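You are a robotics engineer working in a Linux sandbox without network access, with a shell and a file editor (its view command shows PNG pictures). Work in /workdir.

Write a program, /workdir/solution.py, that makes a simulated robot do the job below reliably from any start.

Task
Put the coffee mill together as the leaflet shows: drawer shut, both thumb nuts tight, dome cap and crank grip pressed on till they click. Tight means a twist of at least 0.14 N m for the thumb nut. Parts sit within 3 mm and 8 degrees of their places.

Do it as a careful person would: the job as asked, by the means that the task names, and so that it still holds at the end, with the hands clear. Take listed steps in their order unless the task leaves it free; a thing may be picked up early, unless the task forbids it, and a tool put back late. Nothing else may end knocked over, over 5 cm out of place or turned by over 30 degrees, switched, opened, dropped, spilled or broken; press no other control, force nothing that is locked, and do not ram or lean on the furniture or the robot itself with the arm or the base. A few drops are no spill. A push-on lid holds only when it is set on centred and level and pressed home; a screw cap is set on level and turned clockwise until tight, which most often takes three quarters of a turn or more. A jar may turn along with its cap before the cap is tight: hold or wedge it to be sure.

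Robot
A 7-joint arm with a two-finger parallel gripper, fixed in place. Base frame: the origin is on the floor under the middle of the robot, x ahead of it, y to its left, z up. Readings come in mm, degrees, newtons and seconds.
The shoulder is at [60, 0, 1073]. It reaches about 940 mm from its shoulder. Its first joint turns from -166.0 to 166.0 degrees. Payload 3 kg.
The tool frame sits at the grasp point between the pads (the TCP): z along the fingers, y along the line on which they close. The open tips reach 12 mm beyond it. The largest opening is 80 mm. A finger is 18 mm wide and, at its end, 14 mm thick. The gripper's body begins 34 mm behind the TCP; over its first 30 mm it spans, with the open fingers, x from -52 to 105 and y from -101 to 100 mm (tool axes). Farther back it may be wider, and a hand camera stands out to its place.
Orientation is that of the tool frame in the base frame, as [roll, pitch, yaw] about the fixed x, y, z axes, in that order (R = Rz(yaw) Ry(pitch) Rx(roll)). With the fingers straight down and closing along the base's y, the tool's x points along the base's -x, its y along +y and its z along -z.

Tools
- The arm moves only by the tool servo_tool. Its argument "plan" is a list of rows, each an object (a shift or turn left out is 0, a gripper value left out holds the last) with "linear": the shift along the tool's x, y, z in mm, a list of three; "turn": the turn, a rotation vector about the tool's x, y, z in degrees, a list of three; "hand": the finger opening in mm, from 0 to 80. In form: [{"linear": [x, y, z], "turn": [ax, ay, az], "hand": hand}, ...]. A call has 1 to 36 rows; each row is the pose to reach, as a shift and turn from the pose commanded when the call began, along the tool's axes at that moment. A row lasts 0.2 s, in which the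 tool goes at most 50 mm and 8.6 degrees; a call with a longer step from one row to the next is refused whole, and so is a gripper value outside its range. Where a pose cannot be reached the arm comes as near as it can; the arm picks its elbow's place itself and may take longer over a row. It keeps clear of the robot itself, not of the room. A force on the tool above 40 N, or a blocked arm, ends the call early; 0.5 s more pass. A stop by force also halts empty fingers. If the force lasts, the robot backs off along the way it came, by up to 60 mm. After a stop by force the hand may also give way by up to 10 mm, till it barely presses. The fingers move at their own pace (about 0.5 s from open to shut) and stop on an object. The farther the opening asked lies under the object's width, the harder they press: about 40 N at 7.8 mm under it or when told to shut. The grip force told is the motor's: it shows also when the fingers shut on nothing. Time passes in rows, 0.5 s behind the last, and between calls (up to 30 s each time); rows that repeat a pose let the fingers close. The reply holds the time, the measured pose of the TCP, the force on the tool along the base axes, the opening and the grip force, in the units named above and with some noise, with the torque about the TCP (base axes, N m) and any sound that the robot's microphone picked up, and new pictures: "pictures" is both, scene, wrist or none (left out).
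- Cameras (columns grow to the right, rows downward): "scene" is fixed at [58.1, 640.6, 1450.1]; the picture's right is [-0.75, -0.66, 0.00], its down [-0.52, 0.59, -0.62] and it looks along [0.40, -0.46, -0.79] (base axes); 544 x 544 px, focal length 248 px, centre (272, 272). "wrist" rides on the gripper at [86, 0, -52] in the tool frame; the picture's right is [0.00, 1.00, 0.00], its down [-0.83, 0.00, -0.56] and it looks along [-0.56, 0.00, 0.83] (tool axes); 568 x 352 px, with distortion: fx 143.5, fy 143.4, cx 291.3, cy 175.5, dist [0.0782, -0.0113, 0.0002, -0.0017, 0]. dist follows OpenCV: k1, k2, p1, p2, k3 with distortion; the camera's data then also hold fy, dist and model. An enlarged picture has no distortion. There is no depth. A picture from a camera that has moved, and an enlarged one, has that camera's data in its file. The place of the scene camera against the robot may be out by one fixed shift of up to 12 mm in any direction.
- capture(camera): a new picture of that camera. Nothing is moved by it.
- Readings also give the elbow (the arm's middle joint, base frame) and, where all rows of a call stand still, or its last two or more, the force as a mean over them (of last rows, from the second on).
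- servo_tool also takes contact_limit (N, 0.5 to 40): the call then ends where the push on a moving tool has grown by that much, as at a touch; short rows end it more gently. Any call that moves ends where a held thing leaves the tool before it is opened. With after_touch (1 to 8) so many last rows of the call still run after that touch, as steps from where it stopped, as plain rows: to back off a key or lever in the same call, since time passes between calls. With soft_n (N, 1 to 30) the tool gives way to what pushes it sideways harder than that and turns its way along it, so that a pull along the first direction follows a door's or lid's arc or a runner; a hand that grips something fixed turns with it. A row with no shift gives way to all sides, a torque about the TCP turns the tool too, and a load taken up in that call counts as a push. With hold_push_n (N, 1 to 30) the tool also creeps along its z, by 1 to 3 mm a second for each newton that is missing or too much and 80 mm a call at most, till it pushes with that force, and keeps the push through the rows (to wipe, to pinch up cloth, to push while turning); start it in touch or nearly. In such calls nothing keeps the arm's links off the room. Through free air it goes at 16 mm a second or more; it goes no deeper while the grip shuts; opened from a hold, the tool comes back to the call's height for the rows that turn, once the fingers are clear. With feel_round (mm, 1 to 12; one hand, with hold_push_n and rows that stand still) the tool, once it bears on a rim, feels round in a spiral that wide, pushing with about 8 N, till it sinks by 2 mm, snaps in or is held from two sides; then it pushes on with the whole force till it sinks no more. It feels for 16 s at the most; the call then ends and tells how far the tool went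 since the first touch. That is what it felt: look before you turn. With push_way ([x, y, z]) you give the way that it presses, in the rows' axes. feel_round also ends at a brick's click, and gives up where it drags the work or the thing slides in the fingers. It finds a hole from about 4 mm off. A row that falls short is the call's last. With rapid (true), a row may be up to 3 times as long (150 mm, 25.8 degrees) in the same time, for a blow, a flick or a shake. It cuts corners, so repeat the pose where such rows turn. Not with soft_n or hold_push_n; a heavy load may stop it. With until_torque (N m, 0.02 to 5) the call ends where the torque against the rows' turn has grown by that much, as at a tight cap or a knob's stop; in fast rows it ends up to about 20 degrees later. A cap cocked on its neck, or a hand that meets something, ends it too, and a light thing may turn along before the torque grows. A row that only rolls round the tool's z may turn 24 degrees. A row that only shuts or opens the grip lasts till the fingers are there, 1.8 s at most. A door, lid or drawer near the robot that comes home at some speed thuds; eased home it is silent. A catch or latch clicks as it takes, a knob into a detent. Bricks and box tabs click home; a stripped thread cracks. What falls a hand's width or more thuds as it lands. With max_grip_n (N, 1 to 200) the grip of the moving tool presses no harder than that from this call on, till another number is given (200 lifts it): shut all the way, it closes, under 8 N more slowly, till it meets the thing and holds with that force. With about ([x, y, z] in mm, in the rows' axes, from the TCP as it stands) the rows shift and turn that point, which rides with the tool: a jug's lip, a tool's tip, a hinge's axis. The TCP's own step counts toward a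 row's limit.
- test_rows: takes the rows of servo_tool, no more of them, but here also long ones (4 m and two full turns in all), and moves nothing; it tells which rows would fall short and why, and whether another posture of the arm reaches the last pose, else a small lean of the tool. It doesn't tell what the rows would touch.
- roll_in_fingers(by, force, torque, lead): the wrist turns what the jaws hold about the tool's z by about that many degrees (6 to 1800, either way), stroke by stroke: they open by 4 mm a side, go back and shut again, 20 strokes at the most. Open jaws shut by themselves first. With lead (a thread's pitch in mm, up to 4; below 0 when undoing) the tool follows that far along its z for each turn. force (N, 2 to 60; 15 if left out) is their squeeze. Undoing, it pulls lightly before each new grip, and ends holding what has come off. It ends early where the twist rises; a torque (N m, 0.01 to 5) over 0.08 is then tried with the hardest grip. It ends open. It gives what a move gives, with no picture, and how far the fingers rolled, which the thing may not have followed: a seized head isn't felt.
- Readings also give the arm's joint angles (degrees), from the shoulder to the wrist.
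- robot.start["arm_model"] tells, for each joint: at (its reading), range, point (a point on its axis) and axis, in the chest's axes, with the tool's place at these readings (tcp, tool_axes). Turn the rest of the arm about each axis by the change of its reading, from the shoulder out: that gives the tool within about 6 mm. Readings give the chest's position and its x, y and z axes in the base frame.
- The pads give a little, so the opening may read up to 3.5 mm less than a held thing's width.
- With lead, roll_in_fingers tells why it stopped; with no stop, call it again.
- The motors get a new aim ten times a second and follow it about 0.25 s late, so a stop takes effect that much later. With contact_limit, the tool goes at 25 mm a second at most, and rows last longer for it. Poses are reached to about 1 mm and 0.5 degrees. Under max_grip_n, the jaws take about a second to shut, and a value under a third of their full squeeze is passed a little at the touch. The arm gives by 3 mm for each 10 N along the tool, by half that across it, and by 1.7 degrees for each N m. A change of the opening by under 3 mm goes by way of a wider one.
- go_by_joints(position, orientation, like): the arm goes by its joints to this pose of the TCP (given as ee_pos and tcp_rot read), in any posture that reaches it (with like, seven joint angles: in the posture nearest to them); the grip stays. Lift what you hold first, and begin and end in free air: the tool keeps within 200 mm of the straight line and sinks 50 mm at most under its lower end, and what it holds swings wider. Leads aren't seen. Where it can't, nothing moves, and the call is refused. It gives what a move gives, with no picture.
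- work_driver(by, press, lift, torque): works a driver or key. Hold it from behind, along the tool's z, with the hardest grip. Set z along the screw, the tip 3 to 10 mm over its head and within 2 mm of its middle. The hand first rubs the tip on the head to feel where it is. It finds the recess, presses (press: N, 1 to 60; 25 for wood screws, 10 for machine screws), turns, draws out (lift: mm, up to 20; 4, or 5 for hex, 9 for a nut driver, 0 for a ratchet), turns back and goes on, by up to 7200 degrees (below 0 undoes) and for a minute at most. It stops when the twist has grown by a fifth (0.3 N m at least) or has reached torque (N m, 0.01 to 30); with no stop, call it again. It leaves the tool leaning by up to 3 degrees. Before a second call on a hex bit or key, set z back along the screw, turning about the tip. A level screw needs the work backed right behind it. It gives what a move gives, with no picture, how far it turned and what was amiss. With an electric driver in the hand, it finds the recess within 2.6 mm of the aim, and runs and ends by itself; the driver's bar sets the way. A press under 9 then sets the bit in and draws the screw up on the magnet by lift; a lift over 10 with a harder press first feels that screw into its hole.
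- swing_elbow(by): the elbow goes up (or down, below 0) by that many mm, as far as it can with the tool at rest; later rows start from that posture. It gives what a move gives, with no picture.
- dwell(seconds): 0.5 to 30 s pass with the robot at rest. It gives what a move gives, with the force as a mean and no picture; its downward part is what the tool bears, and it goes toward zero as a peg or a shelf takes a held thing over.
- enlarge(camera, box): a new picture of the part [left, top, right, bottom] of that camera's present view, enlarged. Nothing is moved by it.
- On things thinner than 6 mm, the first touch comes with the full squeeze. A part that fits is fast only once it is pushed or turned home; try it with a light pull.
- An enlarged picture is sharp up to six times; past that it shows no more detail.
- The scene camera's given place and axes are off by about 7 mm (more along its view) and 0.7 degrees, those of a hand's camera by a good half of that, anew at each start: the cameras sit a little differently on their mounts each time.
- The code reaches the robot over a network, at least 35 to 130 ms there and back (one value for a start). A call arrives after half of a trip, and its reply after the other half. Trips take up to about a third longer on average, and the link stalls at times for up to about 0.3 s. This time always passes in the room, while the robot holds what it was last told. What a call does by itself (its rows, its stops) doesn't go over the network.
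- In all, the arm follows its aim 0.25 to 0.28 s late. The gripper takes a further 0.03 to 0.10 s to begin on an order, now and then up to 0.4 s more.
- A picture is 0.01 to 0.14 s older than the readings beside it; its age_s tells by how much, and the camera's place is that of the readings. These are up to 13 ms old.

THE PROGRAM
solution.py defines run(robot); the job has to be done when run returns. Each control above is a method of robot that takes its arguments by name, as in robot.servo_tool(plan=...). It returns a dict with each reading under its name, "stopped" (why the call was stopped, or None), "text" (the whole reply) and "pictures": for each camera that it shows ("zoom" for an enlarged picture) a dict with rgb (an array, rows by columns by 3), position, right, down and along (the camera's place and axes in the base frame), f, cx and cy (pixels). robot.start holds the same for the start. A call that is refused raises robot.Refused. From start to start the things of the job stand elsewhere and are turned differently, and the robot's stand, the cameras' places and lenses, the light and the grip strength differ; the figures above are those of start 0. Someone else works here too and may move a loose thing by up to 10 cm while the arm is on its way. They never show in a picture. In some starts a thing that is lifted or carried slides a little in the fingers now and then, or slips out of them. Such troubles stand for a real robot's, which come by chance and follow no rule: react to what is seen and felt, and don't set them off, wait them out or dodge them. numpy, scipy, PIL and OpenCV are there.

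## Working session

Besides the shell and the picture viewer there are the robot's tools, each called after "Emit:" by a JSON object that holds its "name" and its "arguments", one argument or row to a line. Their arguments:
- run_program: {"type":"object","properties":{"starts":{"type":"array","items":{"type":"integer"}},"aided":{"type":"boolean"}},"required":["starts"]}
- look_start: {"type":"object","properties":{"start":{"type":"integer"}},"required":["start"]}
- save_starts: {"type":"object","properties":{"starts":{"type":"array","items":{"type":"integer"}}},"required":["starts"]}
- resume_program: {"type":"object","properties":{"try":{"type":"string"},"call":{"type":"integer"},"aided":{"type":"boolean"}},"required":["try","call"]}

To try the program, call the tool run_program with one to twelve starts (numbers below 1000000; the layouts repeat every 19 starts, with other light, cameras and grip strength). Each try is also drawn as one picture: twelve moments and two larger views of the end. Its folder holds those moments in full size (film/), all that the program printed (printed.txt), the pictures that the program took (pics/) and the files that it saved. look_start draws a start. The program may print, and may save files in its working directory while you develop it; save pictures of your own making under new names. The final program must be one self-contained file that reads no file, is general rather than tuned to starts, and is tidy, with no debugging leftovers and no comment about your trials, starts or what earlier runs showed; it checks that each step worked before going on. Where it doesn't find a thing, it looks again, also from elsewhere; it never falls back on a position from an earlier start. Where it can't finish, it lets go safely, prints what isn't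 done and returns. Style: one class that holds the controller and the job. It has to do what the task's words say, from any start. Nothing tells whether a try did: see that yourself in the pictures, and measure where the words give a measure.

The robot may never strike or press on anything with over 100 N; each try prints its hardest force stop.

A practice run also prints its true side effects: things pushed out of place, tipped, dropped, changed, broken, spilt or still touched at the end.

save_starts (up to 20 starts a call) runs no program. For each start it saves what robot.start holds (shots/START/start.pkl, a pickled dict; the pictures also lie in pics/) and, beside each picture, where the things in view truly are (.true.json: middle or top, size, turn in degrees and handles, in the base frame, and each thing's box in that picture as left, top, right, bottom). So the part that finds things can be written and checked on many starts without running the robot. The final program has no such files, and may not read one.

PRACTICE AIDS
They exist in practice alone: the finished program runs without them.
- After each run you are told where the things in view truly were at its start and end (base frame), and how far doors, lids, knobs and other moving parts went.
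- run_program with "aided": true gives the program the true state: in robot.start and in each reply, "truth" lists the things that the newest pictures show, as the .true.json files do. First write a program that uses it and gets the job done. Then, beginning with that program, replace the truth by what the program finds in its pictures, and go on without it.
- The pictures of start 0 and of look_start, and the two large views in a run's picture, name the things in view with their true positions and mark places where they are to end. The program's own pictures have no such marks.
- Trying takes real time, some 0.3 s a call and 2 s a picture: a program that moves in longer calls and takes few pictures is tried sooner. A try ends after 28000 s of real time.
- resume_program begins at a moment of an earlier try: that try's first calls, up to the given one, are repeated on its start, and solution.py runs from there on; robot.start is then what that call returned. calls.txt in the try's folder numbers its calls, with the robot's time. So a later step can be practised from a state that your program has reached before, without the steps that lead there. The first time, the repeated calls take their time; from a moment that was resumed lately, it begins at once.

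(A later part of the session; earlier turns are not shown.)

```bash
cd /workdir && cat src/g_hand.py src/m1_motion.py src/m2_seeing.py
```

```text
# ---------------------------------------------------------------- the hand

DOWN = pose(turn=(0, 180, 0))


def hand_pose(position, heading, lean=0):
    """Fingers down with the camera looking along the heading; a lean tips the fingers that way."""
    return pose(position, (0, 0, heading)) @ pose(turn=(0, -lean, 0)) @ DOWN


def heading_of(tools):
    """How far tools are turned about the upright, whatever their lean."""
    axes = tools @ DOWN
    return np.degrees(np.arctan2(axes[..., 1, 0] - axes[..., 0, 1], axes[..., 0, 0] + axes[..., 1, 1]))


# Boxes in the tool's frame as x, y and z spans, with the gap that each is to keep.
FINGER_BOXES = [(-9.5, 9.5, 0, 14, -8, 12, 1.5), (-10, 10, 0, 21, -17, -8, 2), (-11, 11, 8, 27, -37, -17, 2)]
BODY_BOXES = [(-21, 21, -102, 102, -55, -34, 3), (-30, 30, -102, 102, -100, -55, 3), (-53, -20, -20, 20, -90, -44, 3),
              (72, 106, -16, 16, -82, -42, 6), (20, 80, -8, 8, -110, -68, 4), (-48, 48, -130, 108, -155, -100, 6),
              (-60, 60, -60, 60, -290, -155, 8)]
CORNERS = lattice((-1, 1), (-1, 1), (-1, 1))
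ARM_LENGTH, ARM_RADIUS = 713, 72


@cache
def hand_boxes(opening):
    """Middles, half sizes and gaps of the hand's boxes; the two finger tips come first."""
    rows = np.array([row for row in FINGER_BOXES for _ in range(2)] + BODY_BOXES, float)
    middles, halves = (rows[:, 1:6:2] + rows[:, :6:2]) / 2, (rows[:, 1:6:2] - rows[:, :6:2]) / 2
    middles[:6, 1] = (middles[:6, 1] + opening / 2) * ([1, -1] * 3)
    return middles, halves, rows[:, 6]


def box_distances(points, middles, halves):
    """For each box, the distance of the nearest point."""
    outside = np.maximum(np.abs(np.ascontiguousarray(points.T) - middles[..., None]) - halves[..., None], 0)
    return np.sqrt(np.einsum("bkn,bkn->bn", outside, outside).min(1, initial=1e4))


def tip_depth(pitch):
    """How far under the grasp point the finger tips end when the hand is pitched."""
    return 12 * abs(np.cos(np.radians(pitch))) + 9.5 * abs(np.sin(np.radians(pitch)))


@cache
def holds_on(kind):
    """All tool poses, in a part's frame, that grip it across its width."""
    spots = [(0, 0, spin) for spin in range(0, 360, 15)]
    if kind == "drawer":
        spots = [(0, -31, 90), (0, -31, -90)]
    if kind == "case":
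        spots = [(*revolve(39.7, 0, np.radians(side))[:2], side + spin)
                 for side in range(0, 360, 90) for spin in (-90, 90)]
    return np.array([hand_pose((x, y, floor + tip_depth(pitch)), spin, pitch)
                     for (x, y, spin), floor, pitch in product(spots, HOLDS[kind][1], range(-180, 180, 6))])


def grasps(part):
    """Tool poses from which the part can be gripped as it lies, with the tips clear of its support."""
    tools = part.frame @ pose(turn=bearing(part.frame[2, :3]) * part.body.round * UP) @ holds_on(part.kind)
    tools = tools[(tools[:, 2, 2] < -0.65) & (np.abs(tools[:, 2, 1]) < 0.45)]
    middles, halves, _ = hand_boxes(HOLDS[part.kind][0] + 12)
    tips = (middles[:2, None] + CORNERS * halves[0]).reshape(-1, 3) @ tools[:, 2, :3].T + tools[:, 2, 3]
    rises = np.maximum(0, cloud_of([part])[:, 2].min() + 1 - tips.min(0))
    tools[:, 2, 3] += rises
    return tools[rises < 9]


def gap_round(body, frame, obstacles):
    """The distance from the box round a body to the nearest obstacle."""
    local = apply(inverse(frame), obstacles)
    return box_distances(local, body.middle[None], (body.high - body.low) / 2)[0]


# ---------------------------------------------------------------- the controller and the job

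USUAL_TABLE_HEIGHT = 740

# Places to look from: along the table, in from its front edge, over it, and the hand's heading and lean.
STATIONS = [(330, 170, 250, 0, 0), (250, 260, 230, 90, -10), (150, 280, 230, 180, -10), (-150, 280, 230, 180, -10),
            (-40, 240, 220, 90, 0), (-260, 160, 250, 0, -10), (-200, 250, 230, -90, 0), (20, 250, 240, -90, -10),
            (40, 170, 250, 0, 10)]

# Where to try a part again, beside its line, if it does not go on.
PECKS = np.r_[np.zeros((2, 3)), revolve(1.3, 0.0, np.radians([0, 180, 60, 240, 120, 300]))]


def require(condition, trouble):
    if not condition:
        raise RuntimeError(trouble)


def name_of(kind):
    return NAMES.get(kind, kind)


class MillBuilder:
    """Finds the parts with the hand camera and fits them in the leaflet's order."""

    def __init__(self, robot):
        self.robot = robot
        self.reading = robot.dwell(seconds=0.5)
        self.shoulder = np.add(robot.start["chest position"], robot.start["arm_model"]["point"][0])
        self.lens = make_view(robot.capture(camera="wrist")["pictures"]["wrist"])
        self.reading_bias = np.zeros(3)
        self.mount = inverse(self.tool) @ self.lens.told
        self.mount_error = np.eye(4)
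        self.aim = self.tool
        self.table = self.tone = None
        self.clutter = np.zeros((0, 3))
        self.parts = []
        self.held = self.in_hand = None
        self.shunned = []
        self.sounds = ""

    # ------------------------------------------------------------ moving

    @property
    def tool(self):
        turn = Rotation.from_euler("xyz", self.reading["tcp_rot"], degrees=True).as_rotvec(degrees=True)
        return pose(self.reading["ee_pos"] + self.reading_bias, turn)

    def act(self, control, goal=None, **arguments):
        """Calls a control and keeps track of the commanded pose, round which the measured one scatters."""
        self.reading = getattr(self.robot, control)(**arguments)
        self.aim = self.tool
        if goal is not None and not self.reading["stopped"]:
            self.aim = moved(self.tool, 0.7 * np.clip((goal - self.tool)[:3, 3], -0.9, 0.9),
                             0.7 * np.clip(turn_between(self.tool, goal), -0.15, 0.15))
        self.sounds += str(self.reading.get("heard", ""))
        if self.held and self.reading["opening"] < 0.5 * HOLDS[self.held.kind][0]:
            self.lose_hold()
        return self.reading

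    def lose_hold(self):
        part, self.held = self.held, None
        self.forget(part)
        raise RuntimeError(f"the {name_of(part.kind)} left the fingers")

    def rows(self, path):
        origin = inverse(self.aim)
        return [dict(linear=(origin @ tool)[:3, 3].tolist(), turn=turn_between(np.eye(4), origin @ tool).tolist())
                for tool in path]

    def wrist_twist(self, tools):
        """How far the last joint is from the middle of its range."""
        return wrap(heading_of(tools) - bearing(tools[..., :3, 3] - self.shoulder) - 45)

    def wound_heading(self, tool):
        """The tool's heading, counted so that it does not jump within the wrist's range."""
        return self.wrist_twist(tool) + bearing(tool[:3, 3] - self.shoulder) + 45

    def line(self, start, end, step=40, turn_step=7.5):
        """Tool poses on a straight line, turning the way round that the wrist allows."""
        first, last = [np.r_[tool[:3, 3], turn_between(DOWN, pose(turn=-heading_of(tool) * UP) @ tool)[:2],
                             self.wound_heading(tool)] for tool in (start, end)]
        count = int(max(norm((last - first)[:3]) / step, norm((last - first)[3:]) / turn_step)) + 1
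        return [pose(row[:3], (0, 0, row[5])) @ pose(turn=(*row[3:5], 0)) @ DOWN
                for row in np.linspace(first, last, count + 1)[1:]]

    def follow(self, path, **options):
        """Runs along tool poses and comes to rest; tells whether nothing stopped the tool."""
        for first in range(0, len(path), 35):
            piece = path[first:first + 35]
            if self.act("servo_tool", piece[-1], plan=self.rows(piece + piece[-1:]), **options)["stopped"]:
                return False
            require(norm((self.tool - piece[-1])[:3, 3]) < 12 and norm(turn_between(self.tool, piece[-1])) < 3,
                    "the arm fell short")
        return True

    def move(self, goal, step=40):
        require(self.follow(self.line(self.aim, goal, step)), "the hand met something on its way")

    def feel(self, goal, force, step=2):
        """Moves slowly and stops at a touch; tells whether the way was free."""
        return self.follow(self.line(self.aim, goal, step), contact_limit=force)

    def travel(self, goal):
        for waypoint in self.route(self.aim, goal):
            if norm(waypoint - self.aim) > 2 or norm(turn_between(self.aim, waypoint)) > 1:
                self.move(waypoint, 30 if self.held else 40)

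    def set_fingers(self, opening):
        self.act("servo_tool", self.aim, plan=[dict(hand=float(min(opening, 80)))] * 3)

    def station(self, along, depth, height, heading, lean):
        """A tool pose over the table, drawn in toward the shoulder where it is out of reach."""
        table = self.table
        along += apply(inverse(table.frame), self.shoulder)[0]
        reach = apply(table.frame, (along, table.low[1] + depth, height)) - self.shoulder
        reach[:2] *= min(1, 740 / norm(reach[:2]))
        tool = hand_pose(self.shoulder + reach, bearing(reach) + heading, lean)
        return moved(tool, max(0, cloud_of(self.parts)[:, 2].max(initial=0) + 50 - tool[2, 3]) * UP)

    def unwind(self):
        """Brings the elbow back over the line from shoulder to hand."""
        home = self.station(0, 130, 320, 0, 0)
        self.travel(home)
        self.act("go_by_joints", position=home[:3, 3].tolist(),
                 orientation=Rotation.from_matrix(home[:3, :3]).as_euler("xyz", degrees=True).tolist(),
                 like=[float(bearing(home[:3, 3] - self.shoulder)), -10, 0, 130, 0, 55, 0])

    # ------------------------------------------------------------ seeing

    def zoom(self, centre, height):
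        """An enlarged view of the part of the hand camera's picture round a pixel."""
        half = self.lens.size * np.clip(height / self.lens.size[1], 1 / 6, 1) / 2
        centre = np.clip(centre, half, self.lens.size - half)
        window = np.rint(np.r_[centre - half, centre + half]).astype(int).tolist()
        view = make_view(self.robot.enlarge(camera="wrist", box=window)["pictures"]["zoom"])
        view.frame = view.told @ self.mount_error
        drift = (view.told @ inverse(self.mount) - self.tool)[:3, 3]
        self.reading_bias, self.aim = self.reading_bias + drift, moved(self.aim, drift)
        half_open = pose((0, self.reading["opening"] / 2, 0))
        view.cover = [make_part("finger", self.tool @ pose(turn=(0, 0, side)) @ half_open) for side in (0, 180)]
        view.cover += self.load()
        return view

    def lens_pixels(self, points):
        self.lens.frame = self.tool @ self.mount @ self.mount_error
        return project(self.lens, points)

    def look_at(self, points):
        """A view that takes in the points as closely as it can."""
        pixels = np.clip(self.lens_pixels(points), 0, self.lens.size)
        share = (np.ptp(pixels, axis=0) + 22) / self.lens.size
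        return self.zoom((pixels.min(0) + pixels.max(0)) / 2, share.max() * self.lens.size[1])

    def look_round(self):
        """Views of all of the table that lies near the camera."""
        points = apply(self.table.frame, lattice(*map(steps, self.table.low, self.table.high, (30, 30)), [0]))
        pixels = self.lens_pixels(points[norm(points - (self.tool @ self.mount)[:3, 3], axis=1) < 520])
        tile = self.lens.size / 3
        return [self.zoom(centre, tile[1] + 3) for centre in lattice((0.5, 1.5, 2.5), (0.5, 1.5)) * tile
                if (np.abs(pixels - centre) < tile / 2).all(1).sum() > 6]

    def locate_table(self):
        """Finds the table in the scene picture, or else with the hand camera as the wrist turns."""
        views = [make_view(self.robot.capture(camera="scene")["pictures"]["scene"])]
        self.table = find_table(views, table_tone(views), USUAL_TABLE_HEIGHT)
        if not self.table:
            views, place = [], self.tool[:3, 3]
            for heading in (-90, 0, 90):
                self.move(hand_pose(place, bearing(place - self.shoulder) + heading, 10))
                views.append(self.zoom(self.lens.size / 2, self.lens.size[1]))
            self.table = find_table(views, table_tone(views), USUAL_TABLE_HEIGHT)
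        require(self.table, "the table is not to be seen")

    def first_survey(self):
        """Looks the table over, and learns from the finger pads and the large parts how the camera sits."""
        views, equations, offsets = [], [np.c_[np.zeros((3, 3)), 0.5 * np.eye(3)]], [np.zeros(3)]
        for index, station in enumerate(STATIONS):
            self.move(self.station(*station))
            views += self.look_round()
            if index == 1:
                self.set_fingers(0)
                pad_view = self.zoom(self.lens_pixels(self.tool[:3, 3]), 90)
                self.set_fingers(80)
            equations.append(np.c_[self.tool[:3, :3], np.eye(3)])
            offsets.append((self.tool @ self.mount)[:3, 3] - self.reading["ee_pos"])
        self.mount[:3, 3] = np.linalg.lstsq(np.vstack(equations), np.concatenate(offsets), rcond=None)[0][:3]
        self.calibrate(views, pad_view)
        self.take_stock(views)

    def calibrate(self, views, pad_view):
        tool, span, pad_view.cover = pad_view.told @ inverse(self.mount), np.arange(-14, 15), []
        pads = make_part("pads", tool, (3, 3, 3, 0.01, 0.01, 0.01))
        for _ in range(2):
            slide(pads, [pad_view], [], lattice(span, span, span))
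            span = span / 4
        fit([(pads, [pad_view])], (1, 0.6, 0.3))
        for view in views + [pad_view]:
            view.frame = view.told @ inverse(self.mount) @ inverse(pads.frame) @ pad_view.told
        self.tone = table_tone(views)
        self.table = find_table(views, self.tone, USUAL_TABLE_HEIGHT) or self.table
        space = self.space(views)
        large = [make_part(kind, frame, (8, 8, 5, 0.02, 0.02, 8)) for kind in ("case", "hopper", "block")
                 for frame in colour_guesses(kind, space, [np.eye(4)], [0])[:1]]
        anchor = (make_part("pads", tool, (0.3, 0.3, 0.3, 0.01, 0.01, 0.01)), [pad_view])
        slack = (3, 3, 3, 0.6, 0.6, 0.6)
        fit([anchor] + [(part, views) for part in large], (6, 5, 4, 3, 2, 1.4, 1, 0.6), large, slack)
        large = [best_turned(part, views, [other for other in large if other is not part], self.tone) for part in large]
        large = [part for part in large if part.score > LIKELY]
        require(large, "the mill's parts are not to be seen")
        fit([anchor] + [(part, views) for part in large], (0.6, 0.4, 0.3), large, slack)
        self.mount_error = inverse(pad_view.told) @ pad_view.frame
        self.table = find_table(views, self.tone, np.median([part.frame[2, 3] for part in large])) or self.table

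    def space(self, views):
        """The colours in the space over the table, but for the leaflets and the wall."""
        table = self.table
        space = colour_space(views, self.tone, table.frame, (*table.low, 0), (*table.high, 135))
        heights = clutter_heights(views, self.tone, table, [])[1]
        leaflets = ndimage.binary_opening(heights[:, -1] > 280, np.ones(40))[:, None] & (heights > 0)
        leaflets[:, :-130 // CELL] = False
        for shares in space.shares.values():
            shares[leaflets] = shares[:, -2:] = 0
        return space

    def part(self, kind, fitted=False):
        return next((part for part in self.parts if part.kind == kind and bool(part.step) == fitted), None)

    def others(self, *parts):
        return [other for other in self.parts if not any(other is part for part in (self.held, *parts))]

    def forget(self, part):
        self.parts = [other for other in self.parts if other is not part]

    def missing(self):
        kinds = list(KIT)
        for part in self.parts:
            kinds.remove(part.kind)
        return kinds

    def take_stock(self, views):
        """Checks the known parts against views of the whole table, and searches these for the rest."""
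        self.tone = table_tone(views)
        space, case = self.space(views), self.part("case")
        if case and not self.track_mill(views):
            found = search("case", space, views, [], self.tone)
            require(found and found.score > LIKELY, "the case is not to be seen")
            self.shift_mill(found.frame @ inverse(case.frame))
        for part in self.others(case):
            if not part.step and not (track(part, views, self.parts)
                                      and rate(part, views, self.others(part), self.tone) > SURE):
                self.forget(part)
        for kind in self.missing():
            part = search(kind, space, views, self.parts, self.tone)
            if part and part.score > LIKELY:
                self.parts.append(part)
        cells, heights = clutter_heights(views, self.tone, self.table, self.parts)
        lows = ndimage.minimum_filter(heights, 3)
        self.clutter = thin(np.concatenate([(cells + np.maximum(heights - drop, lows)[..., None] * UP)[heights > 0]
                                            for drop in range(0, 300, 10)]), 10)

    def survey(self, kinds):
        """Looks the table over, each time from other places, till these kinds of part are found."""
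        views = []
        for shift in ((0, 0, 0, 0, 0), (60, -50, -40, 20, 0), (-70, 20, -20, -20, -5)):
            if not self.held:
                self.set_fingers(80)
            for station in np.add(STATIONS, shift):
                self.travel(self.station(*station))
                views += self.look_round()
            self.take_stock(views[-70:])
            if all(self.part(kind) for kind in kinds):
                return
        raise LookupError(f"the {name_of(next(kind for kind in kinds if not self.part(kind)))} is not to be found")

    def sight(self, part):
        """Refits a loose part from where the hand is."""
        require(track(part, [self.look_at(cloud_of([part]))], self.others(part)),
                f"the {name_of(part.kind)} is not where it was")

    def shift_mill(self, change):
        for part in self.parts:
            if part.step or part.kind == "case":
                part.frame = change @ part.frame

    def track_mill(self, views=None):
        """Follows the case with all that is fitted to it; False if it is plainly not about where it was."""
        mark = self.part("hopper", fitted=True) or self.part("case")
        views, others = views or [self.look_at(cloud_of([mark]))], self.others(mark)
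        if sum(len(edges_in_sight(view, mark, others)[0]) for view in views) < 60:
            return True
        seen = make_part(mark.kind, mark.frame, (5, 5, 0.1, 0.02, 0.02, 3))
        if not track(seen, views, others):
            return False
        seen.frame[2, 3] = mark.frame[2, 3]
        self.shift_mill(seen.frame @ inverse(mark.frame))
        return True

    def load(self):
        """What the fingers hold, at its present place, as a list."""
        return [make_part(self.held.kind, self.tool @ self.in_hand)] if self.held else []

    def check_hold(self):
        """Measures how the held part sits between the fingers."""
        view = self.look_at(cloud_of(self.load()))
        view.cover.pop()
        for thing in [view, *view.cover]:
            thing.frame = inverse(self.tool) @ thing.frame
        kept = make_part(self.held.kind, self.in_hand, (0.1, 0.5, 0.05, 0.5, 0.05, 1))
        fit([(kept, [view])], (0.8, 0.5, 0.3, 0.2))
        self.held.score = edge_score(kept, [view], [])
        self.in_hand = kept.frame
        return kept
```

```bash
cd /workdir && cat src/m3_planning.py src/m4_job.py
```

```text
    # ------------------------------------------------------------ planning

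    def wrist(self, tools, elbow=0):
        """Where the wrist's bend is, from the shoulder."""
        along = tools[..., :3, 2]
        flange = tools[..., :3, 3] - 207 * along - self.shoulder
        return flange - 88 * unit(flange - elbow - ((flange - elbow) * along).sum(-1, keepdims=True) * along)

    def forearm(self, tool):
        """Middles of balls round the forearm, which bulges to the left, with the elbow up."""
        reach = self.wrist(tool)
        upward = unit(np.cross(reach, np.cross(UP, reach)))
        elbow = 0.45 * reach + np.sqrt(max(0, 735 ** 2 - reach @ reach)) * 0.6 * upward
        wrist = self.wrist(tool, elbow)
        back = unit(elbow - wrist)
        ways = [back, unit(np.cross(tool[:3, 2], back))]
        return self.shoulder + wrist + np.array([(0, 0), (70, 0), (140, 20), (0, 78), (70, 60)]) @ ways

    def strain(self, tools):
        """How awkward poses are for the arm; infinite where they are out of reach."""
        across = unit(np.cross(UP, tools[..., :3, 3] - self.shoulder))
        twist = np.abs(self.wrist_twist(tools)) + 40 * np.abs((tools[..., :3, 2] * across).sum(-1))
        stretch = norm(self.wrist(tools), axis=-1)
        cost = tilt(tools @ DOWN) / 12 + np.maximum(0, twist - 115) / 20 + np.maximum(0, stretch - 670) / 12
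        for failed in self.shunned:
            cost = cost + 30 * (norm((tools - failed) * (1, 1, 1, 0.02), axis=(-2, -1)) < 0.8)
        return np.where((twist < 155) & (stretch > 230) & (stretch < ARM_LENGTH), cost, np.inf)

    def gaps(self, tool, opening, obstacles):
        """The room to spare between each piece of the hand and forearm and the obstacles, table and wall."""
        middles, halves, margins = hand_boxes(opening)
        corners = apply(inverse(self.table.frame) @ tool, middles[:, None] + CORNERS * halves[:, None])
        heights = corners[..., 2].min(1) - np.r_[0, 0, margins[2:]]
        floor = self.table.frame[2, 3] + min(heights[:2].min() - 0.3, heights[2:].min() - 10)
        obstacles = obstacles[np.searchsorted(obstacles[:, 2], floor):]
        local = apply(inverse(tool), obstacles)
        local = local[(np.abs(local[:, 0] - 23) < 100) & (np.abs(local[:, 1] + 11) < 135)]
        gaps = np.minimum(box_distances(local, middles, halves), self.table.high[1] - 10 - corners[..., 1].max(1))
        forearm = self.forearm(tool)
        high = obstacles[np.searchsorted(obstacles[:, 2], forearm[:, 2].min() - ARM_RADIUS - 10):]
        return np.r_[gaps[:2] - margins[:2], np.minimum(gaps - margins, heights)[2:],
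                     box_distances(high, forearm, np.zeros(3)) - ARM_RADIUS]

    def tightness(self, tool, opening, obstacles):
        """How cramped a pose is for the hand; infinite if it does not fit."""
        gaps = self.gaps(tool, opening, obstacles)
        return np.inf if gaps.min() < (-1.2 if self.held else 0) else (np.maximum(0, 1 - gaps / 10) ** 2).sum() * 3

    def obstacles(self, parts):
        """Points on these parts and on all that is not of the kit, the lowest first."""
        points = np.r_[self.clutter, cloud_of(parts)]
        return points[np.argsort(points[:, 2])]

    def route(self, start, goal):
        """Waypoints up, across and down to the goal, as low as leaves room for the hand and its load."""
        obstacles, table = self.obstacles(self.others()), self.table

        def drawn_in(tool, height, from_wall):
            spot = apply(inverse(table.frame), tool[:3, 3])
            reach = apply(table.frame, (spot[0], min(spot[1], table.high[1] - from_wall), height)) - self.shoulder
            reach[:2] *= min(1, 730 / norm(reach[:2])) if from_wall else 1
            return moved(tool, self.shoulder + reach - tool[:3, 3])

        def is_free(tool):
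            sunk = moved(tool, -8 * UP)
            return (norm(self.wrist(tool)) < ARM_LENGTH
                    and self.gaps(sunk, self.reading["opening"], obstacles).min() > 5
                    and (not self.held or gap_round(self.held.body, sunk @ self.in_hand, obstacles) > 5))

        lowest = max(start[2, 3], goal[2, 3]) - table.frame[2, 3]
        for rise, from_wall in product(range(0, 260, 25), (0, 170, 240)):
            height = max(lowest, 0 if self.held else 170) + rise
            way = [drawn_in(start, height, 0), drawn_in(start, height, from_wall),
                   drawn_in(goal, height, from_wall), drawn_in(goal, height, 0)]
            if all(is_free(tool) for ends in zip(way, way[1:]) for tool in self.line(*ends, 12, 6)):
                return way + [goal]
        raise RuntimeError("no free way leads there")

    def seats(self, step, case):
        """The poses in which a part sits as the leaflet shows."""
        spacing = 15 if SHAPES[step.kind].round else 180 if step.kind == "hopper" else 360
        return [case @ step.seat @ pose(turn=(0, 0, spin)) for spin in range(0, 360, spacing)]

    def plan(self, part, seats, obstacles, entry=np.zeros(3)):
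        """The easiest grasp from which the part can go to one of the seats, or None; a held part keeps its grasp."""
        width, best = HOLDS[part.kind][0], Record(cost=np.inf)
        picks, at_pick, at_place = grasps(part), {}, {}
        if part is self.held:
            picks, at_pick = (part.frame @ inverse(self.in_hand))[None], {0: (0, 0)}
        with_part = np.r_[obstacles, cloud_of([part])]
        with_part = with_part[np.argsort(with_part[:, 2])]
        places = np.array(seats) @ inverse(part.frame) @ picks[:, None]
        strains = (self.strain(picks)[:, None] + np.maximum(self.strain(places), self.strain(pose(entry) @ places))
                   + np.abs(self.wrist_twist(places) - self.wrist_twist(picks)[:, None]) / 200)
        strains[places[..., 2, 2] > -0.55] = np.inf
        for index, turn in zip(*np.unravel_index(np.argsort(strains, None), strains.shape)):
            pick, place, cost = picks[index], places[index, turn], strains[index, turn]
            if cost + 2 >= best.cost:
                break
            if index not in at_pick:
                at_pick[index] = min((self.tightness(pick, width + spare, with_part) + (14 - spare) / 7, width + spare)
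                                     for spare in (14, 7))
            cost += at_pick[index][0]
            key = tuple(np.rint(place * (50, 50, 50, 1)).flat)
            if cost < best.cost and key not in at_place:
                at_place[key] = max(self.tightness(tool, width + 8, obstacles) for tool in (place, pose(entry) @ place))
            if cost + at_place.get(key, 0) < best.cost:
                best = Record(cost=cost + at_place[key], part=part, pick=pick, place=place,
                              opening=at_pick[index][1], seat=place @ inverse(pick) @ part.frame)
        return best if best.cost < np.inf else None

    def plan_step(self, step, part, case, others):
        """Plans one step of the leaflet for a case at this pose, among these other parts."""
        obstacles, seats, entry = self.obstacles(others), self.seats(step, case), case[:3, :3] @ step.entry
        if step.kind == "drawer":
            if not self.drawer_way_free(case, self.obstacles([other for other in others if other.kind != "case"])):
                return None
            seats, entry = [seats[0] @ pose((0, -DRAWER_LEFT_OUT, 1))], entry * 0.8
        return self.plan(part, seats, obstacles, entry)

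    def drawer_way_free(self, case, obstacles):
        return box_distances(apply(inverse(case), obstacles), np.array([[0, -125, 60]]), np.array([34, 62, 45]))[0] > 0

    def nut_stroke(self, step, case, obstacles):
        """The widest span of headings, from high to low, through which the hand can turn a seated nut."""
        spot = apply(case @ step.seat, (HOLDS["nut"][1][0] + tip_depth(0)) * UP)
        headings = bearing(case[:3, 3] - spot) + np.arange(45, -46, -5)
        tools = [hand_pose(spot, heading) for heading in headings]
        return headings[largest_patch(np.array([self.strain(tool) + self.tightness(tool, 30, obstacles) < np.inf
                                                for tool in tools]))]

    def site_cost(self, site, limit):
        """How hard the rest of the job would be with the case at this pose; infinite over the limit."""
        mill, loose, total = [make_part("case", site)], self.others(self.part("case")), 0
        for step in LEAFLET:
            part = next((part for part in loose if part.kind == step.kind), None)
            loose = [other for other in loose if other is not part]
            if part and tilt(part.frame) < 45:
                plan = self.plan_step(step, part, site, mill + loose)
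                total += plan.cost if plan else np.inf if step.kind == "drawer" else 100
            if step.kind == "nut":
                total += 200 / (1 + len(self.nut_stroke(step, site, self.obstacles(mill + loose))))
            if total >= limit:
                return np.inf
            mill.append(make_part(step.kind, site @ step.seat))
        return total

    def sites(self):
        """Poses to which the case can be moved low over the table, with the drawer's way free; handiest first."""
        case, table = self.part("case"), self.table
        floor = KDTree(self.obstacles(self.others(case))[:, :2])
        in_the_way = self.obstacles(self.others(case, self.part("drawer")))
        in_the_way = in_the_way[np.abs(in_the_way[:, 2] - table.frame[2, 3] - 60) < 45]
        rim = thin(case.body.creases[case.body.creases[:, 0, 2] < 1, 0], 8)
        spots = [moved(case.frame, shift) for shift in lattice(*[range(-200, 201, 20)] * 2, [0])]
        ranked = []
        for spot, turn in product([spot for spot in spots if floor.query(spot[:2, 3])[0] > 75], range(-170, 181, 10)):
            site = moved(spot, turn=(0, 0, turn))
            on_table = apply(inverse(table.frame) @ site, np.r_[rim, [[0, -130, 0]]])[:, :2]
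            if (on_table > table.low + 25).all() and (on_table < table.high - 25).all():
                room = floor.query(apply(site, rim)[:, :2])[0].min()
                effort = (norm(spot[:3, 3] - case.frame[:3, 3]) / 60 + abs(turn) / 120 - min(room, 60) / 15
                          + max(0, norm(site[:2, 3] - self.shoulder[:2]) - 660) / 20)
                ranked.append((effort, site))
        return (site for _, site in sorted(ranked, key=lambda entry: entry[0]) if self.drawer_way_free(site, in_the_way))

    def low_way(self, case, plan):
        """The poses through which the case goes to its new site, as low over the table as is free."""
        turn = self.wound_heading(plan.place) - self.wound_heading(plan.pick)
        shift, obstacles = (plan.seat - case.frame)[:3, 3], self.obstacles(self.others(case))
        for lift in (6, 12, 21, 27, 45):
            way = [moved(case.frame, share * shift + lift * UP, share * turn * UP) for share in np.linspace(0, 1, 33)]
            high = obstacles[obstacles[:, 2] > case.frame[2, 3] + lift - 5] + 5 * UP
            room = min(6, gap_round(case.body, way[0], high) - 0.5)
            if all(gap_round(case.body, frame, high) > max(room, 0)
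                   and self.gaps(frame @ inverse(case.frame) @ plan.pick, 40, obstacles).min() > 0 for frame in way):
                return way
        return None

    def plan_site(self):
        """A plan for moving the case to where the job is easiest, or None if it is best left in place."""
        case, best, tried = self.part("case"), None, []
        limit = self.site_cost(case.frame, np.inf) - 15
        obstacles = self.obstacles(self.others(case))
        for site in self.sites():
            if any(norm((site - other)[:3, 3]) < 45 and site[:3, 0] @ other[:3, 0] > 0.9 for other in tried):
                continue
            tried.append(site)
            plan = self.plan(case, [site], obstacles)
            way = plan and self.low_way(case, plan)
            if way:
                effort = (way[0] - site)[2, 3] / 3 + norm((way[0] - site)[:2, 3]) / 25
                cost = effort + self.site_cost(site, limit - effort)
                if cost < limit:
                    best, limit, plan.way = plan, cost, way
            if len(tried) >= (12 if limit < 130 else 60):
                break
        return best

    # ------------------------------------------------------------ handling

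    def grip(self, part, plan):
        """Goes over a loose part, sees that it is still there, and shuts the fingers on it."""
        hold, width = inverse(part.frame) @ plan.pick, HOLDS[part.kind][0]
        above = pose(max(40, cloud_of([part])[:, 2].max() - plan.pick[2, 3] + 30) * UP)
        self.set_fingers(plan.opening)
        self.travel(above @ plan.pick)
        self.sight(part)
        self.move(above @ part.frame @ hold)
        require(self.feel(part.frame @ hold, 4, 3), f"something is in the way to the {name_of(part.kind)}")
        self.sight(part)
        self.move(part.frame @ hold)
        self.set_fingers(0)
        if not width - 4 < self.reading["opening"] < width + 2:
            self.set_fingers(plan.opening)
            raise RuntimeError(f"the fingers missed the {name_of(part.kind)}")
        miss = (inverse(self.tool) @ part.frame @ hold)[:3, 3]
        self.held, self.in_hand = part, pose(miss * (1, 0, 1)) @ inverse(hold)

    def pick_up(self, part, plan):
        self.grip(part, plan)
        self.move(moved(self.aim, 25 * UP), 5)
        self.check_hold()

    def let_go(self):
        part, self.held = self.held, None
        part.frame = self.tool @ self.in_hand
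        self.set_fingers(HOLDS[part.kind][0] + 8)
        return part

    def rise(self, height=40):
        self.move(moved(self.aim, height * UP), 10)

    def move_case(self):
        """Turns and shifts the case to where the drawer can go in and the hand has room."""
        case, plan = self.part("case"), self.plan_site()
        if plan:
            self.grip(case, plan)
            way = [frame @ inverse(self.in_hand) for frame in plan.way]
            self.move(way[0], 3)
            require(self.follow(way), "the case met something")
            self.feel(moved(plan.place, -3 * UP), 8, 1.5)
            self.let_go()
            case.frame = plan.seat
            self.rise(70)
            self.sight(case)

    def host_offset(self, step, seat):
        """How far the tip of what a part goes onto stands off the line over that part's seat."""
        if step.host == "case":
            return np.zeros(3)
        fitted, spot = self.part(step.host, fitted=True), apply(seat, step.entry)
        host = make_part(step.host, fitted.frame if fitted else seat @ pose(-4 * UP), (1, 1, 0.05, 0.1, 0.1, 3))
        require(track(host, [self.look_at(spot + 25 * CORNERS)], self.others(fitted, self.part("case")), 3),
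                f"the {step.host} is not where it was")
        return (apply(host.frame, (CRANK_THROW * (step.host == "crank"), 0, host.body.high[2])) - spot) * (1, 1, 0)

    def advance(self, goal, way, force):
        """Feels its way to a pose, going on after a graze; tells how far short of it the tool stays."""
        short = np.inf
        while True:
            free = self.feel(goal, force, 1.5)
            before, short = short, (goal - self.tool)[:3, 3] @ way
            if free or short < 3 or before - short < 3:
                return short

    def insert(self, step, plan):
        """Brings the held part onto the mill till it bears."""
        case = self.part("case")
        seat, out = inverse(case.frame) @ plan.seat, case.frame[:3, :3] @ unit(step.entry)
        entry, force = (norm(step.entry), 5) if step.entry[2] else (norm(step.entry) - DRAWER_LEFT_OUT, 3)

        def tool_at(distance, offset=0):
            return pose(out * distance + offset) @ case.frame @ seat @ inverse(self.in_hand)

        self.travel(tool_at(entry + 10, 30 * UP))
        require(self.track_mill(), "the mill is not where it was")
        self.check_hold()
        for peck in apply(pose(turn=turn_onto(UP, out)), PECKS):
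            require(self.feel(tool_at(entry + 6), 12, 4), "something is in the way on the mill")
            self.check_hold()
            require(self.track_mill(), "the mill is not where it was")
            offset = self.host_offset(step, case.frame @ seat) * (step.kind != "hopper") + peck
            self.move(tool_at(entry + 3, offset))
            short = self.advance(tool_at(-2, offset), -out, force) - 2
            self.note("short", step.kind, short, offset)
            if short < step.proud + 5:
                return
        raise RuntimeError(f"the {name_of(step.kind)} does not go on")

    def shut_drawer(self):
        """Pushes the drawer's front home with a finger on each side of the knob."""
        case = self.part("case")
        inward = case.frame[:3, 1]
        self.move(moved(self.aim, -23 * inward), 5)
        self.set_fingers(28)
        self.advance(moved(self.aim, ((apply(case.frame, (0, -75, 0)) - self.aim[:3, 3]) @ inward) * inward), inward, 3)

    def twist(self, angle, step, **options):
        """Turns the upright tool about its own axis; tells whether nothing stopped it."""
        angles = np.linspace(0, angle, int(abs(angle) / step) + 2)[1:]
        return self.follow([moved(self.aim, turn=turn * UP) for turn in angles], **options)

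    def tighten(self, nut):
        """Runs a nut down in quick light strokes, then turns it slowly till it has twice borne the torque."""
        case, step, width = self.part("case"), nut.step, HOLDS["nut"][0]
        headings = self.nut_stroke(step, case.frame, self.obstacles(self.others(nut)))
        require(len(headings) > 3, "there is no room to turn the thumb nut")
        span, height, borne = headings[0] - headings[-1], HOLDS["nut"][1][0] + tip_depth(0), 0

        def stroke_start():
            return hand_pose(nut.frame[:3, 3] + height * UP, headings[0])

        self.set_fingers(width + 9)
        self.travel(moved(stroke_start(), 30 * UP))
        while borne < 2:
            to_go = step.proud - nut.turned / 360 * THREAD_PITCH
            require(to_go > -4, "the thumb nut does not get tight")
            nut.frame[2, 3] = (case.frame @ step.seat)[2, 3] + max(0, to_go)
            self.sight(nut)
            require(self.feel(stroke_start(), 4, 3), "something is in the way to the thumb nut")
            if to_go > 0.6:
                self.set_fingers(width - 3.5)
                self.twist(-span, 23)
            else:
                self.set_fingers(0)
                strain = np.mean([self.act("dwell", self.aim, seconds=0.5)["moment"][2] for _ in range(3)])
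                self.twist(-span, 2.7, until_torque=float(max(0.1, NUT_TORQUE - strain)))
            turned = wrap(headings[0] - heading_of(self.tool))
            borne = (borne if turned < 30 else 0) + 1 if "torque" in str(self.reading["stopped"]) else 0
            nut.turned += turned
            self.note("stroke", to_go, turned, borne, self.reading["moment"][2], self.reading["finger_force"])
            self.set_fingers(width + 9)
            require(self.twist(turned, 23), "the hand met something on its way")
        self.rise(40)

    def fit_part(self, step):
        part = self.part(step.kind)
        plan = self.plan_step(step, part, self.part("case").frame, self.others(part))
        self.pick_up(part, plan)
        self.insert(step, plan)
        if step.kind in ("cap", "grip"):
            self.press(step)
        self.finish(step)

    def finish(self, step):
        part = self.let_go()
        part.step = step
        if step.kind == "drawer":
            self.shut_drawer()
        self.rise(50)
        if step.kind == "nut":
            self.tighten(part)
        self.inspect(part, step)

    def inspect(self, part, step):
        if step.kind != "hopper":
            require(self.track_mill(), "the mill is not where it was")
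        seat = min(self.seats(step, self.part("case").frame), key=lambda seat: norm(turn_between(seat, part.frame)))
        part.frame, part.slack = seat, (0.5, 0.5, 3, 2, 2, 4) if step.entry[2] else STANDING
        seen = track(part, [self.look_at(cloud_of([part]))], self.others(part), 0.5)
        self.note("inspect", step.kind, seen, part.score, (inverse(seat) @ part.frame)[:3, 3], turn_between(seat, part.frame))
        part.frame = moved(seat, (part.frame - seat)[:3, 3] * (1, 1, 0), turn_between(seat, part.frame) * UP)
```

```bash
cd /workdir; cat dev/h_log.py dev/h_a.py dev/h_b.py dev/build.py dev/sh.sh dev/pl.py dev/ed.py
```

```text
import pickle,time,traceback,os
np.set_printoptions(precision=2,suppress=True,linewidth=220)
LOG=open('log.txt','w',buffering=1)
TN={'coffee mill case':'case','burr ring':'ring','mill spindle':'spindle','bean hopper':'hopper','spindle sleeve':'sleeve','setting wheel':'wheel','mill crank':'crank','mill drawer':'drawer','thumb nut':'nut','dome cap':'cap','crank grip':'grip','parts block':'block'}
def note(*a): print(*[f'{x:.2f}' if isinstance(x,float) else x for x in a],file=LOG)
MillBuilder.note=staticmethod(note)
class Proxy:
    def __init__(s,robot,n=0): s.r=robot; s.n=n; s.start=robot.start; s.Refused=robot.Refused; s.truth=[]
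    def __getattr__(s,k):
        def call(**kw):
            r=getattr(s.r,k)(**kw); s.n+=1
            if r.get('truth'): s.truth=r['truth']
            LAST.n,LAST.truth=s.n,s.truth
            if k not in('enlarge','capture','test_rows'):
                note(' ',s.n,k,len(kw.get('plan',())),{a:b for a,b in kw.items() if a not in('plan','position','orientation','like')} or '',r['clock'],r['ee_pos'],'F',r['ft_force'],'M',r['moment'][2],'o',r['opening'],'q',*np.rint(r['joint angles']).astype(int),str(r['stopped'] or '').replace('the force on the tool changed by as much as was asked','TOUCH').replace('stopped in ','')[:200],'HEARD '+str(r['heard']) if r.get('heard') else '')
            return r
        return call
LAST=Record(n=0,truth=[],view=None)
def keep(tag,v,**k):
    v=dict(vars(v)); v.pop('tones'); v['rgb']=cv2.imencode('.png',v['rgb'])[1]; v['cover']=[(o.kind,o.frame) for o in v['cover']]
    pickle.dump(dict(tag=tag,n=LAST.n,view=v,truth=LAST.truth,**k),open('looks.pkl','ab'))
def watch():
    zm=MillBuilder.zoom
    def zoom(b,*a): LAST.view=zm(b,*a); return LAST.view
    MillBuilder.zoom=zoom
    g=globals(); tr=g['track']
    def track(part,views,others,*a):
        f=part.frame; ok=tr(part,views,others,*a)
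        if len(views)==1: keep('track',views[0],kind=part.kind,before=f,after=part.frame,slack=part.slack,others=[(o.kind,o.frame) for o in others],score=part.score)
        note('   track',LAST.n,part.kind,len(views),ok,float(part.score),(part.frame-f)[:3,3],turn_between(f,part.frame)); return ok
    g['track']=track
    ch=MillBuilder.check_hold
    def check_hold(b,*a):
        f=b.in_hand; r=ch(b,*a); p=b.load()[0]; keep('hold',LAST.view,kind=p.kind,before=f,after=b.in_hand,tool=b.tool)
        t=[x for x in b.robot.truth if TN.get(x['name'])==p.kind and 'centre' in x]; t=min(t,key=lambda x:norm(middle_of(p)-x['centre'])) if t else None
        note('   hold',b.robot.n,p.kind,float(b.held.score),(b.in_hand-f)[:3,3],turn_between(f,b.in_hand),*(['true-est',t['centre']-middle_of(p),'tilt',t.get('tilt'),float(tilt(p.frame))] if t else [])); return r
    MillBuilder.check_hold=check_hold
def save_state(b,tag):
    d={k:v for k,v in vars(b).items() if k not in('robot','parts','held','reading')}
    d['parts']=[{k:(LEAFLET.index(v) if False else [i for i,s in enumerate(LEAFLET) if s is v][0] if k=='step' and v else v) for k,v in vars(p).items() if k!='body'} for p in b.parts]
    d['held']=[i for i,p in enumerate(b.parts) if p is b.held]; d['n']=b.robot.n
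    pickle.dump(d,open(f'state_{b.robot.n}.pkl','wb')); note('STATE',b.robot.n,tag)
def load_state(robot,path):
    d=pickle.load(open(path,'rb')); b=MillBuilder.__new__(MillBuilder); vars(b).update(d); b.robot=Proxy(robot,d['n'])
    b.parts=[Record(**p,body=SHAPES[p['kind']]) for p in d['parts']]
    for p in b.parts: vars(p).setdefault('turned',0); p.step=None if p.step is None else LEAFLET[p.step]
    b.held=b.parts[d['held'][0]] if d['held'] else None; b.reading=b.robot.dwell(seconds=.5); b.aim=d.get('aim',b.tool); return b
def run(robot):
    watch(); b=MillBuilder(Proxy(robot))
    def stop(step): save_state(b,'nut on'); raise KeyError('stop')
    MillBuilder.tighten=lambda s,step: stop(step)
    try:
        b.locate_table(); b.first_survey(); save_state(b,'survey'); b.move_case()
        for step in LEAFLET:
            save_state(b,step.kind)
            try: b.fit_part(step)
            except RuntimeError as e:
                print(e); assert not b.held; b.survey([step.kind]); b.fit_part(step)
    except Exception as e: note(traceback.format_exc()); print(repr(e))
def run(robot):
    watch(); b=load_state(robot,'/workdir/runs/016_start9/state_283.pkl')
    def press(b,step):
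        save_state(b,'press'); b.sounds=''; z=(b.part('case').frame@step.seat)[2,3]; out=[]
        for k in range(30):
            b.act('servo_tool',plan=[dict(linear=(b.tool[:3,:3].T@(-UP)).tolist())]*3); f=b.reading['mean force'][2]
            out.append((float((b.load()[0].frame[2,3]-z).round(1)),round(f),b.reading.get('heard','')))
            if f>33 or b.reading['stopped']: break
        print(step.kind,out); b.move(moved(b.tool,0*UP)); b.act('servo_tool',plan=[dict(linear=(b.tool[:3,:3].T@UP*f*.3).tolist())]*3); print(b.reading['ft_force'])
    MillBuilder.press=press
    try:
        b.finish(LEAFLET[4])
        for step in LEAFLET[5:]:
            save_state(b,step.kind)
            try: b.fit_part(step)
            except RuntimeError as e:
                print(e); assert not b.held; b.rise(); b.survey([step.kind]); b.fit_part(step)
    except Exception as e: note(traceback.format_exc()); print(repr(e))
import glob,sys
def source(): return ''.join(open(f).read() for f in sorted(glob.glob('/workdir/src/*.py')))
if __name__=='__main__':
    s=source()
    for h in sys.argv[1:]: s+='\n\n'+open(f'/workdir/dev/{h}.py').read()
    compile(s,'solution.py','exec'); open('/workdir/solution.py','w').write(s); print(len(s.splitlines()),'lines')
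#!/bin/bash
grep -E "${2:-^[a-zA-Z]|row |HEARD|False}" /workdir/runs/$1/log.txt | sed 's/; the commanded.*\(got\|one\)//; s/servo_tool//; s/.contact_limit.: //; s/ q [-0-9 ]*/ /' | cut -c1-${3:-170}
import sys; sys.path.insert(0,'/workdir/dev')
from off import *
for s in map(int,sys.argv[1:]):
    b=stored(s); t0=time.time(); case=b.part('case'); plan=b.plan_site(); t1=time.time()
    site=plan.seat if plan else case.frame
    out=[f'{s} move {norm((site-case.frame)[:3,3]):.0f} turn {turn_between(case.frame,site)[2]:.0f} r {norm(site[:2,3]-b.shoulder[:2]):.0f} lift {(plan.way[0]-site)[2,3] if plan else 0:.0f} t {t1-t0:.0f} |']
    mill,loose=[make_part('case',site)],b.others(case)
    for step in LEAFLET:
        part=next((p for p in loose if p.kind==step.kind),None); loose=[p for p in loose if p is not part]
        pl=part and b.plan_step(step,part,site,mill+loose)
        out.append(step.kind[:3]+(f' {pl.cost:.0f}/{tilt(pl.place@DOWN):.0f}' if pl else ' NONE'))
        if step.kind=='nut': out.append(f'[{5*len(b.nut_stroke(step,site,b.obstacles(mill+loose)))-5}]')
        mill.append(make_part(step.kind,site@step.seat))
    print(*out,flush=True)
def sub(p,a,b):
    p='/workdir/'+p; s=open(p).read(); assert s.count(a)==1,(p,s.count(a),a); open(p,'w').write(s.replace(a,b))
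def between(p,a,b,new):
    p='/workdir/'+p; s=open(p).read(); i=s.index(a); j=s.index(b,i+1) if b else len(s); open(p,'w').write(s[:i]+new+s[j:])
```

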